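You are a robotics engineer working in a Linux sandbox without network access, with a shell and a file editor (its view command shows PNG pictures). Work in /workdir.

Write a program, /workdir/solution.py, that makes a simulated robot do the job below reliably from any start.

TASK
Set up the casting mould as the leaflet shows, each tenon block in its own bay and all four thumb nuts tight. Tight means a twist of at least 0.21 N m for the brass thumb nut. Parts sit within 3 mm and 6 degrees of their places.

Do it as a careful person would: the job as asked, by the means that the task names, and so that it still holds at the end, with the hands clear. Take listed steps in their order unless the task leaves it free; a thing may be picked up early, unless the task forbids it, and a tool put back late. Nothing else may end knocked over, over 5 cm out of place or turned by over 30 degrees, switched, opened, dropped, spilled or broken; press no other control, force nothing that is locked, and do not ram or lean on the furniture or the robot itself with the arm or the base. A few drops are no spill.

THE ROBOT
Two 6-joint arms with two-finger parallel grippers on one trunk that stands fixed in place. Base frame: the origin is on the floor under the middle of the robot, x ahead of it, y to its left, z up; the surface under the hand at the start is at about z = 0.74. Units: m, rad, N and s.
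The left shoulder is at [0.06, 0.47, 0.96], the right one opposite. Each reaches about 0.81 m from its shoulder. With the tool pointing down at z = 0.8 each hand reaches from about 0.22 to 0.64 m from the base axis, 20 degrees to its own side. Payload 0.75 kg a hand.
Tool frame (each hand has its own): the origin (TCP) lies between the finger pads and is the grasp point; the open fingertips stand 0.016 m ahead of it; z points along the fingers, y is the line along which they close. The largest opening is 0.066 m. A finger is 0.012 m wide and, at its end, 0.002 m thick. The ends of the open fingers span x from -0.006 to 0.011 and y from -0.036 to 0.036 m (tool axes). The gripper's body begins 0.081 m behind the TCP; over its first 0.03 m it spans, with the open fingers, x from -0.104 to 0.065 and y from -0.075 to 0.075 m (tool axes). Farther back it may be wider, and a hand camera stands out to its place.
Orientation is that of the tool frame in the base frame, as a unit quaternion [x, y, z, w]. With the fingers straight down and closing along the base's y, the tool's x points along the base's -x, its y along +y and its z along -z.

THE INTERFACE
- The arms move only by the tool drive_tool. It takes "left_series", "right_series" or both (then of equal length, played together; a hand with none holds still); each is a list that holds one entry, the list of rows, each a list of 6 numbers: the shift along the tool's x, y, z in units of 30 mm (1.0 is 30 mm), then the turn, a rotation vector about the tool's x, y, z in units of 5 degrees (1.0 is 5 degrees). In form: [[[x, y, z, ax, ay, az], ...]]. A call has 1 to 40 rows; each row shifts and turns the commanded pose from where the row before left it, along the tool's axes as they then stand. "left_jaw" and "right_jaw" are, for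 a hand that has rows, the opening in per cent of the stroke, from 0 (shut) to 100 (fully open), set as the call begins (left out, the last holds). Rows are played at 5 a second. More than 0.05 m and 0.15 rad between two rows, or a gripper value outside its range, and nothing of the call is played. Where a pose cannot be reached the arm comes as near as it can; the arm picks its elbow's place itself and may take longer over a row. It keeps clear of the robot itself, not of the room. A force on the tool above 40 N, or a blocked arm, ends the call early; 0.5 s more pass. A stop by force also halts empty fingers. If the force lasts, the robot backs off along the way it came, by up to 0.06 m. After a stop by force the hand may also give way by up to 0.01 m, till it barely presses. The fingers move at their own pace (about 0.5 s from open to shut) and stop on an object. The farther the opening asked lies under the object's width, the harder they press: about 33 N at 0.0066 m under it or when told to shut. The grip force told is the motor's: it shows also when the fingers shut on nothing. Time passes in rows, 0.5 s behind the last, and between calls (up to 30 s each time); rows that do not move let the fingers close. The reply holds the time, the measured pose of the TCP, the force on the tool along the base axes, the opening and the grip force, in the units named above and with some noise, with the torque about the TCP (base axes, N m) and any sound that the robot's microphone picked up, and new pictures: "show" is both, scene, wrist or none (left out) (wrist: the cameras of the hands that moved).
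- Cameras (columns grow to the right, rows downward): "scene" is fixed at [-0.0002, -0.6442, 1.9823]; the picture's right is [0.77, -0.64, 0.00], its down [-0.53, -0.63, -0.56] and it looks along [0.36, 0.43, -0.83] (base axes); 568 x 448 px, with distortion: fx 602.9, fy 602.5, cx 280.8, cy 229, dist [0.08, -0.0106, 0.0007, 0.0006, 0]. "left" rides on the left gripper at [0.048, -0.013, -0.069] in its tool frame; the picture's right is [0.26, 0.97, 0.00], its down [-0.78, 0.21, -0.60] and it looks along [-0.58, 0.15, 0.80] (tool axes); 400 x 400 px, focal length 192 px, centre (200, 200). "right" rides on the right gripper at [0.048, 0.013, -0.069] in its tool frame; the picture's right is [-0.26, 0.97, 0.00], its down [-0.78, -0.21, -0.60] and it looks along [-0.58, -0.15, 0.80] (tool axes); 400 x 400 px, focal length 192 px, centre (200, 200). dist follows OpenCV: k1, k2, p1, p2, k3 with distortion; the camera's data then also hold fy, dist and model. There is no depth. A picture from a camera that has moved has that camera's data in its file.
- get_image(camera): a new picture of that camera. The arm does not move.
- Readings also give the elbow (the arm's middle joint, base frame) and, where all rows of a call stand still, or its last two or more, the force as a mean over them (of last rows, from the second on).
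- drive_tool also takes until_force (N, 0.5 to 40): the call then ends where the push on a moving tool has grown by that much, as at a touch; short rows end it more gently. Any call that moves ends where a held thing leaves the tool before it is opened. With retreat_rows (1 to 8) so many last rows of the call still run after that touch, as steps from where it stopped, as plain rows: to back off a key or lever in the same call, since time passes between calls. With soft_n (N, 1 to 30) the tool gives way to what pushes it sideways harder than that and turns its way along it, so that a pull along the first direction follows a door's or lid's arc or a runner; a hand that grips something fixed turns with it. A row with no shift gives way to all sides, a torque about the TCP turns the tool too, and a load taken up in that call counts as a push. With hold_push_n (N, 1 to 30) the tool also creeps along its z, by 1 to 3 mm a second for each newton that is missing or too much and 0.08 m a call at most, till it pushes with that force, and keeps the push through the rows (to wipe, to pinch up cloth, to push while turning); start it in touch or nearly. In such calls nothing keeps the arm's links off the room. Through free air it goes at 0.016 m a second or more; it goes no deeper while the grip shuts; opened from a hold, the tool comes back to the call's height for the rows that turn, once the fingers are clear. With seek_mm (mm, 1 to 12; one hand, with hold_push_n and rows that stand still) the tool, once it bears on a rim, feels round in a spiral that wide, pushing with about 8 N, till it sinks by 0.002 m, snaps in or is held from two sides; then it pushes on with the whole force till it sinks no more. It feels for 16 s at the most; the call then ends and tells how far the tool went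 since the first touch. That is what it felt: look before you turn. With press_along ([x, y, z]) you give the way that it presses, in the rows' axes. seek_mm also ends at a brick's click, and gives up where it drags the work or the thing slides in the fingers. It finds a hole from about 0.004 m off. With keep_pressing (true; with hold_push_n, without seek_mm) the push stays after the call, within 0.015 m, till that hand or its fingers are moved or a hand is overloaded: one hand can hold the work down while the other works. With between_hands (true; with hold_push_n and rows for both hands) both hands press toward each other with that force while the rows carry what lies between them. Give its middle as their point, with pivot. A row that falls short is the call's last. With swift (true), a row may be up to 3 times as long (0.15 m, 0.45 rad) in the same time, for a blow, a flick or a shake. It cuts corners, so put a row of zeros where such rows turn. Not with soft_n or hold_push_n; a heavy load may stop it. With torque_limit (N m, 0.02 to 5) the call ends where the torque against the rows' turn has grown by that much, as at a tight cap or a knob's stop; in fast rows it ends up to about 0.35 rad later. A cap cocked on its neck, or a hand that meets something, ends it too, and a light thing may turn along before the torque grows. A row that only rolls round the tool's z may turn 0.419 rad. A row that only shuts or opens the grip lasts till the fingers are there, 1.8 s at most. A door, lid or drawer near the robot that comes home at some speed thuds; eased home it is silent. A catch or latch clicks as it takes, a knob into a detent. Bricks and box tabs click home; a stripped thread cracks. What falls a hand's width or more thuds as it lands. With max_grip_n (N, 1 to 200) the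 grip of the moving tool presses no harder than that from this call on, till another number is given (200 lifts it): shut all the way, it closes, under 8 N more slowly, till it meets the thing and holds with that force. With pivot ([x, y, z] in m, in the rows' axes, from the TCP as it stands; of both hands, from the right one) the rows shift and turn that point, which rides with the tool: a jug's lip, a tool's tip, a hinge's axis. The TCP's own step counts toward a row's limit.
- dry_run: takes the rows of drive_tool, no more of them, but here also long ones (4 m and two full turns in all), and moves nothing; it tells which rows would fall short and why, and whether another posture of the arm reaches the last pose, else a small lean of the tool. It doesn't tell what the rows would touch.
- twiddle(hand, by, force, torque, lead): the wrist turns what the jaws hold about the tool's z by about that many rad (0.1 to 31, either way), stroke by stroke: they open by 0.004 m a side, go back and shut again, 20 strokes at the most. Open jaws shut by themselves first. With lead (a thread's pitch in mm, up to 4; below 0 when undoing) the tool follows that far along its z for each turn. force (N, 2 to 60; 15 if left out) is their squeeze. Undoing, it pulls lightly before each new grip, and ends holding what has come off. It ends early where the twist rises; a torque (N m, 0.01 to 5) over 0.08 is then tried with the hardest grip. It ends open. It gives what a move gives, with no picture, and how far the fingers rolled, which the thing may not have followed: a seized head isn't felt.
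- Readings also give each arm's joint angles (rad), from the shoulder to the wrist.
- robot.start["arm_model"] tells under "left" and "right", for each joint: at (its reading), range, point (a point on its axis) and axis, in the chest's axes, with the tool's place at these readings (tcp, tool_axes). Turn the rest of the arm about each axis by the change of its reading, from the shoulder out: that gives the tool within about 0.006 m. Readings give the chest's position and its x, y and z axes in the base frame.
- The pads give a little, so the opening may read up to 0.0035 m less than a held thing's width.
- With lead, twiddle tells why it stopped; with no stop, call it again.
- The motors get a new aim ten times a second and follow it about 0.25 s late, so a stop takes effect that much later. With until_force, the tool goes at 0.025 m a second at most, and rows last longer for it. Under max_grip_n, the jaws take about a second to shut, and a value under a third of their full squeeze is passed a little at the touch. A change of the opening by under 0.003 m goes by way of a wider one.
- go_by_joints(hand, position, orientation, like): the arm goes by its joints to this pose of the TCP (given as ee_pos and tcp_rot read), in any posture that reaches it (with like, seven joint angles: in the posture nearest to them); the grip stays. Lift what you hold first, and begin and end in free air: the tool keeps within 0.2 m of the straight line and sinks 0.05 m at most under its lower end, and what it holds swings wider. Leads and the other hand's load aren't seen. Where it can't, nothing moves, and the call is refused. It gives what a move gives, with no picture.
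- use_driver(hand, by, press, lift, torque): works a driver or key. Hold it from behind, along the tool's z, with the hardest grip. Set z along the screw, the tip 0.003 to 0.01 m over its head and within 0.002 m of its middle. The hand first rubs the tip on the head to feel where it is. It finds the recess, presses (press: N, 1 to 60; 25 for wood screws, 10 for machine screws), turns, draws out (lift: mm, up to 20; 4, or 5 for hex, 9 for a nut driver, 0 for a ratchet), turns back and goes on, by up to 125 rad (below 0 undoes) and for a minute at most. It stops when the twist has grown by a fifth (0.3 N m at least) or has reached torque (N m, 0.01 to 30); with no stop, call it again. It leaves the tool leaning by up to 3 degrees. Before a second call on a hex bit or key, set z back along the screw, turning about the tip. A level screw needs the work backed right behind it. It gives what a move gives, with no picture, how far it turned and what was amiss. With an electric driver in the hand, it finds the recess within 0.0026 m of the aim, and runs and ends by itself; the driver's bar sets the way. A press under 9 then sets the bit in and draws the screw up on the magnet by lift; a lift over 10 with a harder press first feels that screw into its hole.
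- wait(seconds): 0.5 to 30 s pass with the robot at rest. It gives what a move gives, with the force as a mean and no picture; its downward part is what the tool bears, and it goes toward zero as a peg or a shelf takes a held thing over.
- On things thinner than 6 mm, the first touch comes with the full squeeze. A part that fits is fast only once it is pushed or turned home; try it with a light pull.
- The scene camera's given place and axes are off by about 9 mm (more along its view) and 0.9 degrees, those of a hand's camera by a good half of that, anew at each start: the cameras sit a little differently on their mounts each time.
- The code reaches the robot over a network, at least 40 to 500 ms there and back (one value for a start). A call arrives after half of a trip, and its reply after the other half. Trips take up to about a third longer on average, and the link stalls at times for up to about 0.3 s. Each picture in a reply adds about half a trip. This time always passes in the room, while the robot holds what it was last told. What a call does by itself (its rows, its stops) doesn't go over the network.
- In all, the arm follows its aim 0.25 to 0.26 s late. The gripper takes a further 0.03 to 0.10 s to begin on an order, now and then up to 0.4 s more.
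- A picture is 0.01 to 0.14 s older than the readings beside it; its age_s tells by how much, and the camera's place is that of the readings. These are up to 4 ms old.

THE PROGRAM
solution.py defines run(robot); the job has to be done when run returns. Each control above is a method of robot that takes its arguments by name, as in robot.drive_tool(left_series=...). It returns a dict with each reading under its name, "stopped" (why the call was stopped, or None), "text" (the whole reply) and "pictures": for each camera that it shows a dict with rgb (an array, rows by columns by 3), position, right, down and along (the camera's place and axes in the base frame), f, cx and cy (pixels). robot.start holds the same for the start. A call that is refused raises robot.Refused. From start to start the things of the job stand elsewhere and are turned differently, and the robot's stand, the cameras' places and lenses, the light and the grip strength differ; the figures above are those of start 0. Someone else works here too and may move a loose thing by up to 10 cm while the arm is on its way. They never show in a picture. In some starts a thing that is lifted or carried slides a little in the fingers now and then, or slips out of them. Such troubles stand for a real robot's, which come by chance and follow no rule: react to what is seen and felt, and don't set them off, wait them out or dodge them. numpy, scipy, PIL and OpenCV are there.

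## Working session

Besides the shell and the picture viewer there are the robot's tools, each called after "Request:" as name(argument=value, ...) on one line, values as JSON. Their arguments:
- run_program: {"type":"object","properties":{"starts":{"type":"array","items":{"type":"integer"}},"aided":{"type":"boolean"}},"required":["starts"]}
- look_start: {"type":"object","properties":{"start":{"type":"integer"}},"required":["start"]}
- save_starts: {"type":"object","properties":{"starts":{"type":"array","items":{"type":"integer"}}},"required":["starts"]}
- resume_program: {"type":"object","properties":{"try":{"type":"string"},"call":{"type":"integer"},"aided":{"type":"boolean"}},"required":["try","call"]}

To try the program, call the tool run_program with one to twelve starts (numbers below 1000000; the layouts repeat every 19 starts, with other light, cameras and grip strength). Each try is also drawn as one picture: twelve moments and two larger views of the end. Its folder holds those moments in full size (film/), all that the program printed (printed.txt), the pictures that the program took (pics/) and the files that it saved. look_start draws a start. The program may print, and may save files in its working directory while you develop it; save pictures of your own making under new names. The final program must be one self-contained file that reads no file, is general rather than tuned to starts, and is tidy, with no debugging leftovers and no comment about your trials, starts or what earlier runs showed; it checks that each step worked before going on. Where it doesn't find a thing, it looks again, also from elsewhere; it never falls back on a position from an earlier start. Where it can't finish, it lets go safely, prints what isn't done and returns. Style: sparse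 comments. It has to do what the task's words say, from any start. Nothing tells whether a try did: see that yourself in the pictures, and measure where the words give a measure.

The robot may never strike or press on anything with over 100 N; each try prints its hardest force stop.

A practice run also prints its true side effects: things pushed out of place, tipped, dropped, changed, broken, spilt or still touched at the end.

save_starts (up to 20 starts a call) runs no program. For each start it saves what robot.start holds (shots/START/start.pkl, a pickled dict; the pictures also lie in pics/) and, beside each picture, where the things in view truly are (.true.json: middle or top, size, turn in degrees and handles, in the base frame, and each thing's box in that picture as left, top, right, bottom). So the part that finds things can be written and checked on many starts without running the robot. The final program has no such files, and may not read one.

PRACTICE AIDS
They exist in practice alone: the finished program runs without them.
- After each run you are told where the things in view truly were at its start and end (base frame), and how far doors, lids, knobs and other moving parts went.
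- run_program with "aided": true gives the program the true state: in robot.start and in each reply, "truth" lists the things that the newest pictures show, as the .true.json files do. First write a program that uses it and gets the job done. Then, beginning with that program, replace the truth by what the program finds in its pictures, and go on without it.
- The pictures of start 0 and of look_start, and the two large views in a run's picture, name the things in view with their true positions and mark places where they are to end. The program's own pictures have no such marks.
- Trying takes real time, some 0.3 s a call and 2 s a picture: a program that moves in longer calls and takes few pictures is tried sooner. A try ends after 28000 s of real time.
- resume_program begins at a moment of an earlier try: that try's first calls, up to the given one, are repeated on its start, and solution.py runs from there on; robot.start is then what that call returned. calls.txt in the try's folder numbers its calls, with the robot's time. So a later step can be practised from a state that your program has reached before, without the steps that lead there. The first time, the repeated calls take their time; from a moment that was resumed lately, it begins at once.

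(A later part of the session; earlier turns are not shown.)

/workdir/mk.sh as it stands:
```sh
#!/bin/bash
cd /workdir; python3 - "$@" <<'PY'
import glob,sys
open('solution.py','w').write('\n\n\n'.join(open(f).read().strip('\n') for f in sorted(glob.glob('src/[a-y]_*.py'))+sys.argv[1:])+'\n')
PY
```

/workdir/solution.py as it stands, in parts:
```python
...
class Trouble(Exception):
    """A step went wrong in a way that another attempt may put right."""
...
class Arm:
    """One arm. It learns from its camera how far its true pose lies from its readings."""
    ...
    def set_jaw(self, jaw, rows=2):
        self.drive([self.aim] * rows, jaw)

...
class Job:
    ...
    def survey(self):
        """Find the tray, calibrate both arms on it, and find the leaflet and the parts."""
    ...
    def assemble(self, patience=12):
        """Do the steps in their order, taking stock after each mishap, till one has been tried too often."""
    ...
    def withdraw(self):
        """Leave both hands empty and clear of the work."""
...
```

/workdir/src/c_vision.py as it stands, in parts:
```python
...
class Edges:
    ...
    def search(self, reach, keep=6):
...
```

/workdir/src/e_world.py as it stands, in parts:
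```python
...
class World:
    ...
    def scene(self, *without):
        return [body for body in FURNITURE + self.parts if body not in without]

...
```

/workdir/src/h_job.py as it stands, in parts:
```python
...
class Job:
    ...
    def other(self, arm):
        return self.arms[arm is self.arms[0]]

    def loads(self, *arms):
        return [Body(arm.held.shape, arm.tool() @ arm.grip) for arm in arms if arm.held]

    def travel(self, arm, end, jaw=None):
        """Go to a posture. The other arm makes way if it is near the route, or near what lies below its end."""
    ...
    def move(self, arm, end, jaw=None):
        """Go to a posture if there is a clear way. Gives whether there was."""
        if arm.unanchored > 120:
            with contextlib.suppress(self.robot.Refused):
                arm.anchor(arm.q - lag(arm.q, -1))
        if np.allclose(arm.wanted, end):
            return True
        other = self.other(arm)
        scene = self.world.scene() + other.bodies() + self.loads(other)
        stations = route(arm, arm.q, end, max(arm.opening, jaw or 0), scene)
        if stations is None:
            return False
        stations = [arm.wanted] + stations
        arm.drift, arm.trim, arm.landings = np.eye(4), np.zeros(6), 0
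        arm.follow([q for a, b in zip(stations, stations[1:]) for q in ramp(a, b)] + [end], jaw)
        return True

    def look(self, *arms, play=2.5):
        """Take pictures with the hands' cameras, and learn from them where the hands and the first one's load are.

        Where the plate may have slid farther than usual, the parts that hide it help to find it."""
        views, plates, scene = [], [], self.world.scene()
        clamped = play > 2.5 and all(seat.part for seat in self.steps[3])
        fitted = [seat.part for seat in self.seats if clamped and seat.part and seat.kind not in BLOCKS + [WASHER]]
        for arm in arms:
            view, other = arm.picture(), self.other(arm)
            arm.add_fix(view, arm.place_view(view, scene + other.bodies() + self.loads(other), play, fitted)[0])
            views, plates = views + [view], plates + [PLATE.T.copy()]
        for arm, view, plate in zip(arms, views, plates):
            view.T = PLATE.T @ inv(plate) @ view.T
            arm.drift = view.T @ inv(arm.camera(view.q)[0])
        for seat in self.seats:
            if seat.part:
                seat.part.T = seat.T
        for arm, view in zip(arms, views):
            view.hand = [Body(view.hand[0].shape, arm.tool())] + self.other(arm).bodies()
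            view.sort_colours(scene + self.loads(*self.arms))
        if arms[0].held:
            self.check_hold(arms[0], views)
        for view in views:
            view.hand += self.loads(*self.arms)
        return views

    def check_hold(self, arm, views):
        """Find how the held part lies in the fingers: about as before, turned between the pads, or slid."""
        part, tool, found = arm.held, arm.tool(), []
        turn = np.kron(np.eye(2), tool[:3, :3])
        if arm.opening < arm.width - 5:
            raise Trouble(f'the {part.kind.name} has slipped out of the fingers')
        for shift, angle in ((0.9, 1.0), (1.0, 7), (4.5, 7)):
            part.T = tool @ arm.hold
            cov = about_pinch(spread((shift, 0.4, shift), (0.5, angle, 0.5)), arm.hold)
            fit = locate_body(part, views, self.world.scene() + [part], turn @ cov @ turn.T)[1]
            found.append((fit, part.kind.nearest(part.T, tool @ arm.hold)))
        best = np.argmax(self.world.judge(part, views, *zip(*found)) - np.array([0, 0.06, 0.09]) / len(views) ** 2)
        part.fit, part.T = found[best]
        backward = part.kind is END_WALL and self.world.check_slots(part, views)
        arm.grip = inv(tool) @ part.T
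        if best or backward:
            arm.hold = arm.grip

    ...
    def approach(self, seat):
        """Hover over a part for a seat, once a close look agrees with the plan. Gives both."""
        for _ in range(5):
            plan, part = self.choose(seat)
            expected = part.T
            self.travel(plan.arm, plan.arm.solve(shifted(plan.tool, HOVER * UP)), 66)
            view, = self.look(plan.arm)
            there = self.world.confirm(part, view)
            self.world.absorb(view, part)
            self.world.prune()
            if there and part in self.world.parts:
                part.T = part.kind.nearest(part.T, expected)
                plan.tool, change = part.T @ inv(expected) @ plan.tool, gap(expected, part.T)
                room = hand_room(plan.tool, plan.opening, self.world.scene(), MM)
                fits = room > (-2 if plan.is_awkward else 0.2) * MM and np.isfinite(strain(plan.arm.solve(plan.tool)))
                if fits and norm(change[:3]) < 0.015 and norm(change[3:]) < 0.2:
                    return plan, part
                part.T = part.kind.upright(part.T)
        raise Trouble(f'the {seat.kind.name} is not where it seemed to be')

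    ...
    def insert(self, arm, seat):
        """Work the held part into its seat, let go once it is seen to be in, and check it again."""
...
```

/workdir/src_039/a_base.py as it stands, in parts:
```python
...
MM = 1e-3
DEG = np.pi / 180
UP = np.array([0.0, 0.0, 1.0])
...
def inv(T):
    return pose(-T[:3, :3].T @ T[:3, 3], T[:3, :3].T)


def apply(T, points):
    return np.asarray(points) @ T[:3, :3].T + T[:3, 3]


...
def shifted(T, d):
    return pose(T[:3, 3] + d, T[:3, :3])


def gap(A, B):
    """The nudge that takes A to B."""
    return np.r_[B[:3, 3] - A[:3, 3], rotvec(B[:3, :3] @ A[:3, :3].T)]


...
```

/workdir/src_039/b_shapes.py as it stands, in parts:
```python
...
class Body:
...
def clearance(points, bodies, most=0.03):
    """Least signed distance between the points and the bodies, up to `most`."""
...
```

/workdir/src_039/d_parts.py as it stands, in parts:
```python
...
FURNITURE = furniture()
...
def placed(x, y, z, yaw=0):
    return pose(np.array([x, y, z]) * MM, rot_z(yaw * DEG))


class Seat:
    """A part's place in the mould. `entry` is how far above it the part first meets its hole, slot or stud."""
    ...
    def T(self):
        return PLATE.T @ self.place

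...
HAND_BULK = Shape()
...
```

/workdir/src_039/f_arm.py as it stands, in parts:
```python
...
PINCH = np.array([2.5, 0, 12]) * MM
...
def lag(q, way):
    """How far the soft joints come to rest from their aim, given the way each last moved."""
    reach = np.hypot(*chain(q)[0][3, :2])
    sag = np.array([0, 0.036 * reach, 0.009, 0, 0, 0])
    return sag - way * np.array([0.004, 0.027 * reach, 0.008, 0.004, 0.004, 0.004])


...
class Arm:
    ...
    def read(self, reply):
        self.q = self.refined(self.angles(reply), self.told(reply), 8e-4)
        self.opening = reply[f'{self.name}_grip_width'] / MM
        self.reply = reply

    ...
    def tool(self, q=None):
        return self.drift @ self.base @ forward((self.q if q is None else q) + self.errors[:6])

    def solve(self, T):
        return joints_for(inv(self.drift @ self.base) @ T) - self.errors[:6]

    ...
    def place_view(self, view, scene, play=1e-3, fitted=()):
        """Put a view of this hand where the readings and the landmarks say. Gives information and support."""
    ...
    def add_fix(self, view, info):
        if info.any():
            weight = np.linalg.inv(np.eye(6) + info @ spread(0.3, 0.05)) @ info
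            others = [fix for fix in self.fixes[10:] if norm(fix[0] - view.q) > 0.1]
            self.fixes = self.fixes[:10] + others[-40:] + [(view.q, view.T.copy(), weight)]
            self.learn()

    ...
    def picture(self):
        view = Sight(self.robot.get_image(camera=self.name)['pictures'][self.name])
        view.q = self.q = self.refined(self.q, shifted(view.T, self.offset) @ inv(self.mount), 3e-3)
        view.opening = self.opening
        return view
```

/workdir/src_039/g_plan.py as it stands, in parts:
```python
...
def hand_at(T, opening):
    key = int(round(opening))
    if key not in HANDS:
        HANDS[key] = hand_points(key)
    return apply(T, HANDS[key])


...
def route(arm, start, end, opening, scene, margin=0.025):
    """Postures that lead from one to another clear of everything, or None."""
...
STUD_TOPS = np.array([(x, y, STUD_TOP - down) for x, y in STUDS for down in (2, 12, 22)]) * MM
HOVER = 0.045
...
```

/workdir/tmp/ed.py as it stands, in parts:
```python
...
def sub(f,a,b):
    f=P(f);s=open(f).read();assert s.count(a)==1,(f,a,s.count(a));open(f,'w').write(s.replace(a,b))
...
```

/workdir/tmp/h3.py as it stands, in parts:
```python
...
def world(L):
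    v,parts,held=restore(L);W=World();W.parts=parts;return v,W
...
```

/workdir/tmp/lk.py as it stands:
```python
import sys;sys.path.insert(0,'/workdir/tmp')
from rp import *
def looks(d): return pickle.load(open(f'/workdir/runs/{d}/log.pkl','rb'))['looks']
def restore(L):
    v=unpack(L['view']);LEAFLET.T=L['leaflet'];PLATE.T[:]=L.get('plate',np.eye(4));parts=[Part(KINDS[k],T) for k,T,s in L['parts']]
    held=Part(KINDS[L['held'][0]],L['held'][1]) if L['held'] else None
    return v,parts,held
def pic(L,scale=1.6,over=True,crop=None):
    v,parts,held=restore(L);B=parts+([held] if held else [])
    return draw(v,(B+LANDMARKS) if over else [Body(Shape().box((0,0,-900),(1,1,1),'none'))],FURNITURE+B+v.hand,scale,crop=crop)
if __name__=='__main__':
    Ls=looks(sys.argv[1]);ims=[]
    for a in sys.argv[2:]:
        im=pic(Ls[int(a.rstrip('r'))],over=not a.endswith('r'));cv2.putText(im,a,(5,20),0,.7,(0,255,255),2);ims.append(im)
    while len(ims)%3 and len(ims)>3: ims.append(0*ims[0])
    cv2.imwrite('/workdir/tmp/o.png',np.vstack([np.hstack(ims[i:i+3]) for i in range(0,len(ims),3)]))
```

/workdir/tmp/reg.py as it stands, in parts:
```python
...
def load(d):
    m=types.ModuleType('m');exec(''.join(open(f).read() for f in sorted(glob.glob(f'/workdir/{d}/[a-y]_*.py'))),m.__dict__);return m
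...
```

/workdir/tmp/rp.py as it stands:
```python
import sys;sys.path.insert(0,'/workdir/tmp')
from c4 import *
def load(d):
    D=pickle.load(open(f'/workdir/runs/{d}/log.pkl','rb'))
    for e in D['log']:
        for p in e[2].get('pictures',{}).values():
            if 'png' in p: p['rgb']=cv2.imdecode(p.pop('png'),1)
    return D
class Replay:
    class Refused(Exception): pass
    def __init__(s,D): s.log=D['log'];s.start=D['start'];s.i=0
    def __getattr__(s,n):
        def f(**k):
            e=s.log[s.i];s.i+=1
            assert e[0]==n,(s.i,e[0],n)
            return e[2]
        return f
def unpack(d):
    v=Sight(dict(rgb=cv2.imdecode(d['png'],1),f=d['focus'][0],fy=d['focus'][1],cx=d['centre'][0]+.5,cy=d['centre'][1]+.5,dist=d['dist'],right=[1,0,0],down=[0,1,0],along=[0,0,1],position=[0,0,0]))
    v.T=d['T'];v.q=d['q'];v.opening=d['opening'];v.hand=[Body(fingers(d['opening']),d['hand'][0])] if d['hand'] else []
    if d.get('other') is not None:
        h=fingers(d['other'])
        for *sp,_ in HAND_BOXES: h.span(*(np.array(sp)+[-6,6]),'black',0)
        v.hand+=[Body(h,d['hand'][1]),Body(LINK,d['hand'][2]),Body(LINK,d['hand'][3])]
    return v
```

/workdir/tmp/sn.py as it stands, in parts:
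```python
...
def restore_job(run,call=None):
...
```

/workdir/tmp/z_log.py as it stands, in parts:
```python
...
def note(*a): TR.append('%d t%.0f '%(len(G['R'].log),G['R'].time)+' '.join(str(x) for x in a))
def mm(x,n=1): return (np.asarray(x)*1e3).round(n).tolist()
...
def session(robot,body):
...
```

View /workdir/tmp/o.png

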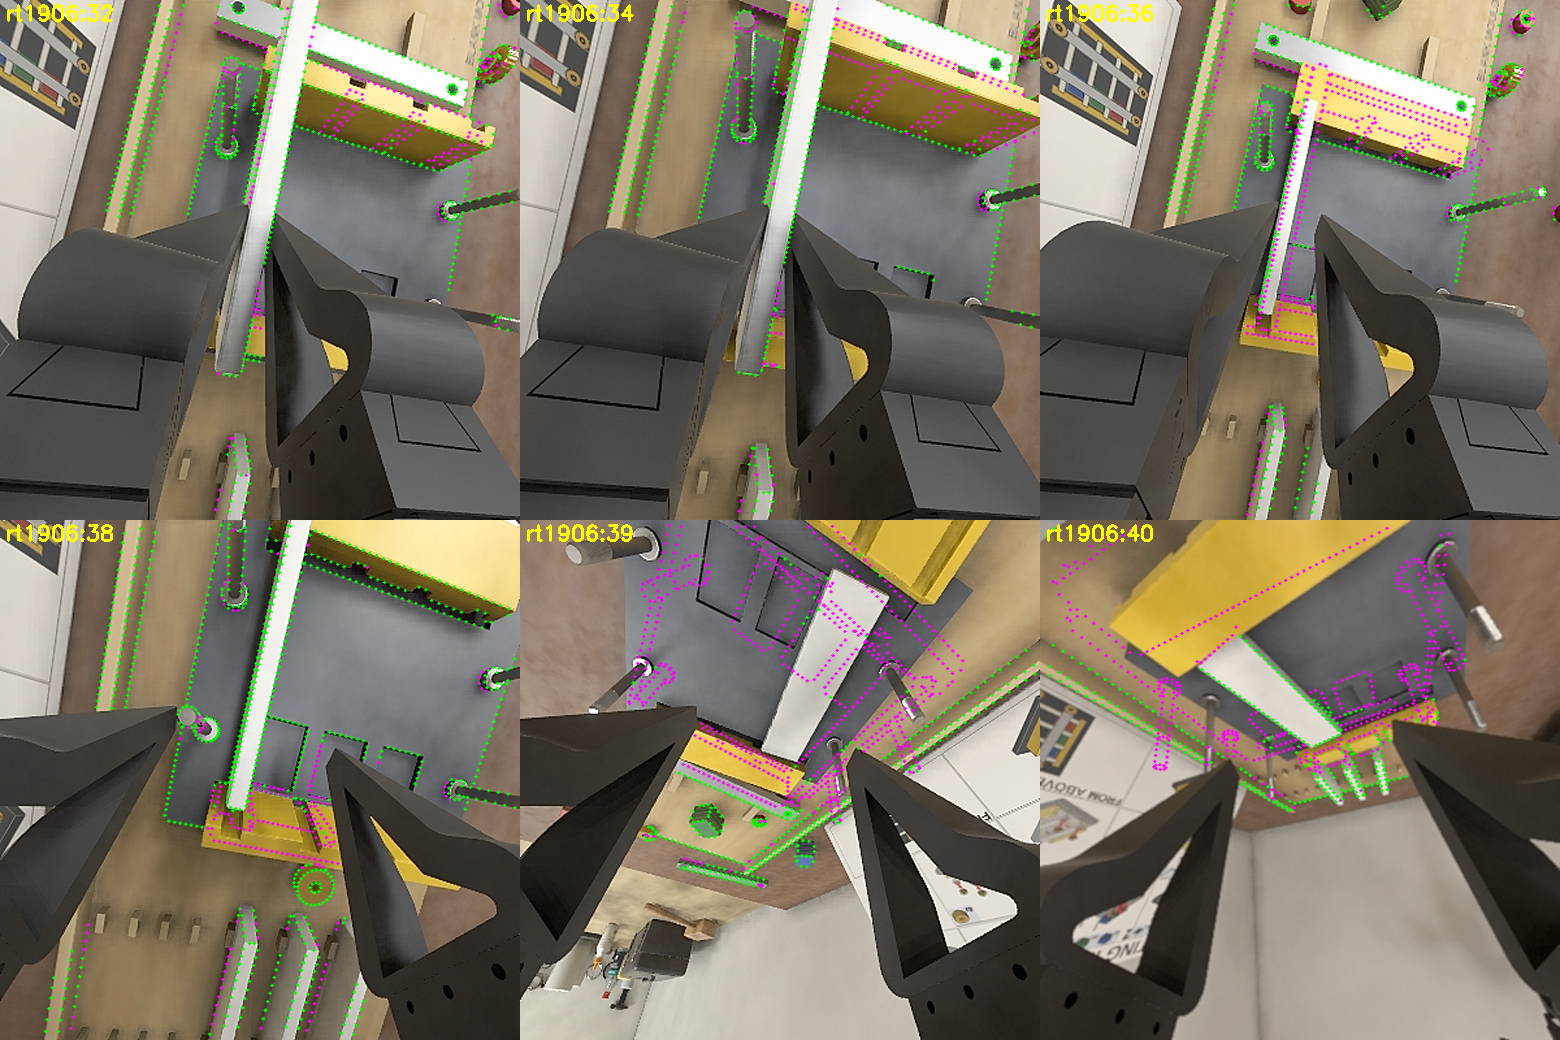

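```bash
cd /workdir; cat tmp/sn.py; export OPENBLAS_NUM_THREADS=1; python3 - <<'E'
import sys;sys.path.insert(0,'/workdir/tmp')
from sn import *
from lk import *
job=restore_job('041_start1906',131)
D=pickle.load(open('runs/041_start1906/log.pkl','rb'))
arm=job.arms[0]
L=D['looks'][38];v,parts,held=restore(L)
job.world.parts=parts
for i in range(132,150):
    n,k,c,tag,A=D['log'][i]
    if n!='drive_tool': print(i+1,n);continue
    arm.errors=A[0][1];arm.read(c);T=arm.tool()
    nxt=D['log'][i+1][4][0][0];Ta=arm.tool(nxt+lag(nxt,0))
    rooms=[clearance(hand_at(T,arm.opening),[b],.03) for b in job.world.scene()]
    j=int(np.argmin(rooms));b=job.world.scene()[j]
    st=clearance(hand_at(T,arm.opening),STUD_BODIES,.03)
    print(i+1,len(k['left_series'][0]) if 'left_series' in k else 'R','pinch',(apply(T,PINCH)*1e3).round(1),'aim',(apply(Ta,PINCH)*1e3).round(1),'w%.0f'%arm.opening,'F',np.round(c['left_wrist_force']),'nearest',j,round(rooms[j]*1e3,1),'stud',round(st*1e3,1), c['stopped'])
print(T[:3,:3])
E
```

```text
import sys;sys.path.insert(0,'/workdir/tmp')
from rp import *
def restore_job(run,call=None):
    S=pickle.load(open(f'/workdir/runs/{run}/snaps.pkl','rb'));S=pickle.loads(S[call or max(S)])
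    class R: start={**S['start'],'pictures':S['cams']}
    job=Job(R);PLATE.T[:]=S.get('plate',np.eye(4));LEAFLET.T,ROOM.T=S['leaflet'],S['room']
    def up(d):
        p=Part(KINDS[d['kind']],d['T']);p.__dict__.update({k:v for k,v in d.items() if k!='kind'});return p
    job.world.parts=P=[up(d) for d in S['parts']]
    for s,(d,k) in zip(job.seats,S['seats']):
        if k is not None: s.place=d['place'];s.part=P[k];P[k].seat=s
    for a,d in zip(job.arms,S['arms']): a.__dict__.update(d);a.held=d['held'] and up(d['held'])
    return jobTraceback (most recent call last):
  File "<stdin>", line 4, in <module>
  File "/workdir/tmp/sn.py", line 6, in restore_job
    job=Job(R);PLATE.T[:]=S.get('plate',np.eye(4));LEAFLET.T,ROOM.T=S['leaflet'],S['room']
  File "/workdir/src/h_job.py", line 67, in __init__
    self.setbacks = (Trouble, robot.Refused, np.linalg.LinAlgError)
                              ^^^^^^^^^^^^^
AttributeError: type object 'R' has no attribute 'Refused'
```

```bash
cd /workdir; sed -i "s/    class R: start=/    class R: Refused=KeyError;start=/" tmp/sn.py; export OPENBLAS_NUM_THREADS=1; cat > tmp/blk.py <<'E'
import sys;sys.path.insert(0,'/workdir/tmp')
from sn import *
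from lk import *
run,snap,look,a,b=sys.argv[1],*map(int,sys.argv[2:6])
job=restore_job(run,snap)
D=pickle.load(open(f'/workdir/runs/{run}/log.pkl','rb'))
L=D['looks'][look];v,parts,held=restore(L);w=int(L['arm']=='right');arm=job.arms[w];N=arm.name
job.world.parts=parts
for i in range(a,b):
    n,k,c,tag,A=D['log'][i]
    if n!='drive_tool' or N+'_series' not in k: print(i+1,n);continue
    arm.errors=A[w][1];arm.read(c);T=arm.tool()
    nxt=D['log'][i+1][4][w][0];Ta=arm.tool(nxt+lag(nxt,0))
    rooms=[clearance(hand_at(T,arm.opening),[b],.03) for b in job.world.scene()]
    j=int(np.argmin(rooms));b=job.world.scene()[j]
    st=clearance(hand_at(T,arm.opening),STUD_BODIES,.03)
    tops=clearance(apply(PLATE.T, STUD_TOPS), [Body(HAND_BULK, T)],.03)
    print(i+1,len(k[N+'_series'][0]),'pinch',(apply(T,PINCH)*1e3).round(1),'aim',(apply(Ta,PINCH)*1e3).round(1),'w%.0f'%arm.opening,'F',np.round(c[N+'_wrist_force']),'nearest',j,round(rooms[j]*1e3,1),'stud',round(st*1e3,1),round(tops*1e3,1), c['stopped'])
print(T[:3,:3])
E
python3 tmp/blk.py 041_start1906 131 38 132 150
```

```text
133 4 pinch [68.8 46.1 92.8] aim [65.5 45.8 82.6] w66 F [2. 0. 4.] nearest 6 2.0 stud 2.0 30.0 None
134 get_image
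135 1 pinch [77.  54.9 92. ] aim [65.5 45.8 82.6] w18 F [13. -3.  4.] nearest 6 6.4 stud 6.4 30.0 None
136 6 pinch [77.2 54.6 77.7] aim [64.5 44.9 63.1] w19 F [-4.  5.  6.] nearest 6 5.8 stud 5.8 30.0 None
137 6 pinch [74.8 52.3 75.7] aim [56.1 36.5 60.2] w18 F [5. 0. 7.] nearest 6 5.2 stud 5.2 30.0 None
138 6 pinch [72.7 50.4 73.9] aim [53.1 33.4 59.7] w18 F [6. 1. 6.] nearest 28 4.0 stud 4.6 30.0 None
139 6 pinch [70.3 49.5 72.7] aim [51.8 31.9 60. ] w18 F [6. 1. 5.] nearest 28 4.2 stud 4.9 30.0 None
140 7 pinch [68.5 42.7 52.2] aim [50.8 30.9 35.8] w19 F [ 7. -1.  7.] nearest 6 -0.2 stud -0.2 30.0 None
141 1 pinch [68.6 42.6 50. ] aim [50.8 30.9 33.4] w19 F [2. 2. 7.] nearest 6 -0.4 stud -0.4 30.0 None
142 5 pinch [63.1 43.1 66.4] aim [58.  30.2 83.8] w18 F [ 6. -3. -8.] nearest 28 -2.3 stud 3.8 30.0 None
143 6 pinch [61.6 39.3 71.3] aim [51.7 32.3 60.6] w18 F [0. 2. 4.] nearest 28 1.3 stud 5.6 30.0 None
144 7 pinch [61.1 37.3 49.4] aim [51.1 32.5 35.8] w18 F [ 4. -1.  6.] nearest 28 -4.3 stud -0.2 30.0 None
145 5 pinch [60.4 38.1 69.8] aim [62.1 34.5 84. ] w17 F [ 5. -2. -8.] nearest 28 -0.2 stud 6.7 30.0 None
146 6 pinch [60.5 38.  71.6] aim [55.7 36.5 60.8] w17 F [ 1. -0.  4.] nearest 28 1.6 stud 7.2 30.0 None
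147 7 pinch [60.3 37.8 46.9] aim [55.2 36.7 36. ] w17 F [ 3. -1.  5.] nearest 28 -5.0 stud -0.0 30.0 None
148 4 pinch [57.5 39.6 59.6] aim [53.2 26.5 78.1] w18 F [  9.  -4. -10.] nearest 28 -4.8 stud 4.0 30.0 None
149 3 pinch [53.8 39.6 73.9] aim [50.2 28.5 90.9] w18 F [  7.  -3. -10.] nearest 28 3.6 stud 12.1 30.0 None
150 3 pinch [44.5 29.6 94.1] aim [ 46.4  28.7 105.2] w18 F [ 1. -1. -8.] nearest 6 25.2 stud 25.2 30.0 None
[[-0.021 -0.997 -0.075]
 [-0.884  0.054 -0.465]
 [ 0.468  0.056 -0.882]]
```

```bash
cd /workdir/tmp; cat > p2.py <<'E'
from ed import *
sub('h_job','''        stations = route(arm, arm.q, end, max(arm.opening, jaw or 0), scene)
''','''        stations = route(arm, arm.q, end, arm.opening if jaw is None else jaw, scene)
''')
sub('h_job','''            expected = part.T
            self.travel(plan.arm, plan.arm.solve(shifted(plan.tool, HOVER * UP)), 66)
''','''            expected, above = part.T, shifted(plan.tool, HOVER * UP)
            room = min(clearance(hand_at(above, jaw), STUD_BODIES) for jaw in np.linspace(plan.opening, 66, 9))
            self.travel(plan.arm, plan.arm.solve(above), 66 if room > 6 * MM else plan.opening)
''')
sub('h_job','''            view, other = arm.picture(), self.other(arm)
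            arm.add_fix(view, arm.place_view(view, scene + other.bodies() + self.loads(other), play, fitted)[0])
''','''            view, other = arm.picture(), self.other(arm)
            bodies = scene + other.bodies() + self.loads(other)
            if play > 5:
                self.seek_plate(arm, view, bodies, fitted)
            arm.add_fix(view, arm.place_view(view, bodies, play, fitted)[0])
''')
sub('h_job','''    def check_hold(self, arm, views):
''','''    def seek_plate(self, arm, view, scene, fitted):
        """Try the plate at places all round, in case it has been shoved too far to be followed."""
        start, found = PLATE.T.copy(), []
        for x, y, yaw in itertools.product((0, -20, 20), (0, -20, 20), (0, -9, 9)):
            PLATE.T[:] = start @ placed(x, y, 0, yaw)
            found.append((arm.place_view(view, scene, 8, fitted)[1] + 0.07 * (not found), PLATE.T.copy()))
            if found[0][0] > 0.55:
                break
        fit, T = max(found, key=lambda entry: entry[0])
        PLATE.T[:] = T if fit > 0.33 else start

    def check_hold(self, arm, views):
''')
E
python3 p2.py; grep -n "def clearance" -A12 ../src/b_shapes.py
cat > pl1.py <<'E'
from sn import *
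from lk import *
import re
rng=np.random.default_rng(1)
def inspect_looks(run):
    out=[];arm=False
    for l in open(f'/workdir/runs/{run}/trace.txt'):
        if l.endswith(' recover\n'): arm=True
        m=re.search(r'look#(\d+) ',l)
        if arm and m and 'held' not in l: out.append(int(m.group(1)));arm=False
    return out
for run in sys.argv[1:]:
    N=inspect_looks(run)
    if not N: continue
    D=pickle.load(open(f'/workdir/runs/{run}/log.pkl','rb'));job=restore_job(run)
    for n in N[:5]:
        L=D['looks'][n];v,parts,held=restore(L);w=int(L['arm']=='right');arm=job.arms[w];arm.errors=D['log'][L['call']][4][w][1];arm.held=None
        true=PLATE.T.copy();ns=sum(s for *_,s in L['parts']);extra=v.hand[1:]
        seated=[p for p,(k,T,s) in zip(parts,L['parts']) if s]
        for p in seated: p.seat=Seat(p.kind,inv(true)@p.T,0)
        fitted=[p for p in seated if p.kind not in BLOCKS+[WASHER]] if sum(p.kind is BAR for p in seated)==2 else []
        res=[]
        for d in [(0,0,0)]+([tuple(rng.uniform(-1,1,3)*[28,28,11]) for _ in range(3)] if '041' not in run else []):
            PLATE.T[:]=true@placed(d[0],d[1],0,d[2])
            for p in seated: p.T=p.seat.T
            t=time.time();job.seek_plate(arm,v,FURNITURE+parts+extra,fitted);f=arm.place_view(v,FURNITURE+parts+extra,8,fitted)[1]
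            g=gap(true,PLATE.T);res.append('%s f%.2f %.0fs'%(np.r_[g[:2]*1e3,g[5]/DEG].round().astype(int).tolist(),f,time.time()-t))
        print(run[4:],n,'seated',ns,' | '.join(res),flush=True)
E
export OPENBLAS_NUM_THREADS=1; cd /workdir; A=$(cd runs; ls -d 038_*); B=$(cd runs; ls -d 036_*); time (timeout 550 python3 tmp/pl1.py 041_start1906 $A > tmp/a.txt 2>&1 & timeout 550 python3 tmp/pl1.py $B > tmp/b.txt 2>&1; wait); cat tmp/a.txt tmp/b.txt
```

```text
126:def clearance(points, bodies, most=0.03):
127-    """Least signed distance between the points and the bodies, up to `most`."""
128-    points = points.reshape(-1, 3)
129-    if not len(points) or not bodies:
130-        return most
131-    low, high, T = points.min(0), points.max(0), np.array([body.T for body in bodies])
132-    middles = np.einsum('ni,nij->nj', (low + high) / 2 - T[:, :3, 3], T[:, :3, :3])
133-    reaches = (high - low) / 2 @ np.abs(T[:, :3, :3]) + max(most, 0)
134-    near = middles + reaches > [body.shape.low for body in bodies]
135-    near &= middles - reaches < [body.shape.high for body in bodies]
136-    for body in itertools.compress(bodies, near.all(1)):
137-        shape = body.shape
138-        local = (points - body.T[:3, 3]) @ body.T[:3, :3]
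start1906 39 seated 0 [-25, 12, 10] f0.53 2s
start1906 111 seated 0 [-17, -3, 0] f0.66 0s
start1906 180 seated 0 [0, 0, 0] f0.67 0s
start52 2 seated 0 [0, 0, 0] f0.63 0s | [0, 0, 0] f0.63 0s | [0, 0, 0] f0.63 0s | [0, 0, 0] f0.63 0s
start52 31 seated 3 [0, 0, 0] f0.57 0s | [0, 0, 0] f0.57 0s | [0, 0, 0] f0.58 0s | [0, 0, 0] f0.56 0s
start52 117 seated 11 [0, 0, 0] f0.55 0s | [0, 0, 0] f0.53 0s | [0, 0, 0] f0.54 0s | [0, 0, 0] f0.55 3s
start53 96 seated 9 [0, 0, 0] f0.60 0s | [0, 0, 0] f0.52 0s | [0, 0, 0] f0.52 0s | [0, 0, 0] f0.57 0s
start53 116 seated 9 [0, 0, 0] f0.59 0s | [0, 0, 0] f0.55 0s | [0, 0, 0] f0.55 0s | [0, 0, 0] f0.53 0s
start56 37 seated 4 [0, 0, 0] f0.55 0s | [0, 0, 0] f0.55 0s | [0, 0, 0] f0.51 0s | [0, 0, 0] f0.52 2s
start56 198 seated 17 [0, 0, 0] f0.49 0s | [0, 0, 0] f0.45 3s | [0, 0, 0] f0.46 3s | [0, 0, 0] f0.45 3s
start58 56 seated 7 [0, 0, 0] f0.48 0s | [0, 0, 0] f0.46 2s | [0, 0, 0] f0.46 2s | [24, -27, 0] f0.34 2s
start65 75 seated 8 [0, 0, 0] f0.51 0s | [0, 0, 0] f0.45 2s | [0, 0, 0] f0.50 1s | [0, 0, 0] f0.54 1s
start70 9 seated 0 [0, 0, 0] f0.57 0s | [0, 0, 0] f0.57 0s | [0, 0, 0] f0.58 2s | [0, 0, 0] f0.57 0s
start70 49 seated 2 [0, 0, 0] f0.56 0s | [0, 0, 0] f0.55 0s | [0, 0, 0] f0.57 0s | [0, 0, 0] f0.55 0s
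start71 34 seated 0 [0, 0, 0] f0.66 0s | [0, 0, 0] f0.66 0s | [0, 0, 0] f0.66 0s | [0, 0, 0] f0.66 0s
start71 126 seated 4 [0, 0, 0] f0.58 0s | [0, 0, 0] f0.54 2s | [0, 0, 0] f0.54 2s | [0, 0, 0] f0.56 0s
start71 186 seated 4 [0, 0, 0] f0.59 0s | [0, 0, 0] f0.55 0s | [0, 0, 0] f0.58 2s | [0, 0, 0] f0.56 0s
start72 25 seated 3 [0, 0, 0] f0.58 0s | [0, 0, 0] f0.59 0s | [0, 0, 0] f0.56 0s | [0, 0, 0] f0.56 0s
start72 214 seated 18 [0, 0, 0] f0.57 0s | [0, 0, 0] f0.53 3s | [0, 0, 0] f0.55 0s | [0, 0, 0] f0.53 3s
start72 223 seated 18 [0, 0, 0] f0.56 0s | [0, 0, 0] f0.54 0s | [0, 0, 0] f0.54 0s | [0, 0, 0] f0.52 3s
start72 233 seated 18 [0, 0, 0] f0.58 0s | [0, 0, 0] f0.55 0s | [0, 0, 0] f0.54 0s | [0, 0, 0] f0.55 0s
start72 242 seated 18 [0, 0, 0] f0.58 0s | [0, 0, 0] f0.55 0s | [0, 0, 0] f0.53 3s | [0, 0, 0] f0.53 0s
start73 33 seated 4 [0, 0, 0] f0.57 0s | [0, 0, 0] f0.53 0s | [0, 0, 0] f0.54 2s | [0, 0, 0] f0.54 0s
start73 37 seated 4 [0, 0, 0] f0.58 0s | [0, 0, 0] f0.56 0s | [0, 0, 0] f0.54 0s | [0, 0, 0] f0.56 0s
start73 60 seated 5 [0, 0, 0] f0.53 0s | [0, 0, 0] f0.44 2s | [0, 0, 0] f0.46 2s | [0, 0, 0] f0.43 2s
start73 128 seated 11 [0, 0, 0] f0.52 0s | [0, 0, 0] f0.52 0s | [0, 0, 0] f0.52 0s | [0, 0, 0] f0.52 0s
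start73 238 seated 18 [0, 0, 0] f0.52 0s | [0, 0, 0] f0.50 0s | [0, 0, 0] f0.50 0s | [0, 0, 0] f0.50 3s
start74 1 seated 0 [0, 0, 0] f0.63 0s | [0, 0, 0] f0.63 0s | [0, 0, 0] f0.63 0s | [0, 0, 0] f0.63 0s
start74 183 seated 15 [0, 0, 0] f0.55 0s | [0, 0, 0] f0.52 0s | [0, 0, 0] f0.51 0s | [0, 0, 0] f0.51 3s
real	0m42.520s
user	1m10.936s
sys	0m0.960s
```

```bash
cd /workdir; cat > tmp/x_drop.py <<'E'
G['cap']=4600
_move,_follow=Job.move,Arm.follow
def move(job,arm,end,jaw=None):
    G['carry']=bool(arm.held)
    try: return _move(job,arm,end,jaw)
    finally: G['carry']=False
def follow(arm,path,jaw=None,**k):
    rng=G['rng']
    if G.get('carry') and arm.held and len(path)>=4 and G['drops']<6 and G['R'].time<3000 and rng.random()<0.2:
        G['carry']=False;G['drops']+=1
        n=max(1,int(round(len(path)*min(1,rng.uniform(0.25,1.1)))))
        _follow(arm,path[:n],jaw,**k)
        T=arm.tool()@arm.grip;note('DROP',arm.held.kind.name,mm(T[:3,3],0))
        arm.set_jaw(min(66,arm.width+12),2);arm.set_jaw(0,2)
        raise Trouble('dropped for practice')
    return _follow(arm,path,jaw,**k)
Job.move,Arm.follow=move,follow
def body(job):
    G['rng']=np.random.default_rng(int(abs(sum(job.robot.start['left_ee_pos']))*1e5)+int(job.robot.start['pictures']['left']['rgb'].sum()%1000));G['drops']=0
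    job.survey()
    job.to_do0=job.to_do
    job.to_do=lambda:[t for t in job.to_do0() if t[0]==job.fill]
    job.assemble()
    snap(job,'end')
    job.withdraw()
def run(robot): session(robot,body)
E
./mk.sh tmp/z_log.py tmp/x_drop.py; python3 -c "import ast;ast.parse(open('solution.py').read())"; rm -rf src_041; cp -r src src_041
```

```text
(no output)
```

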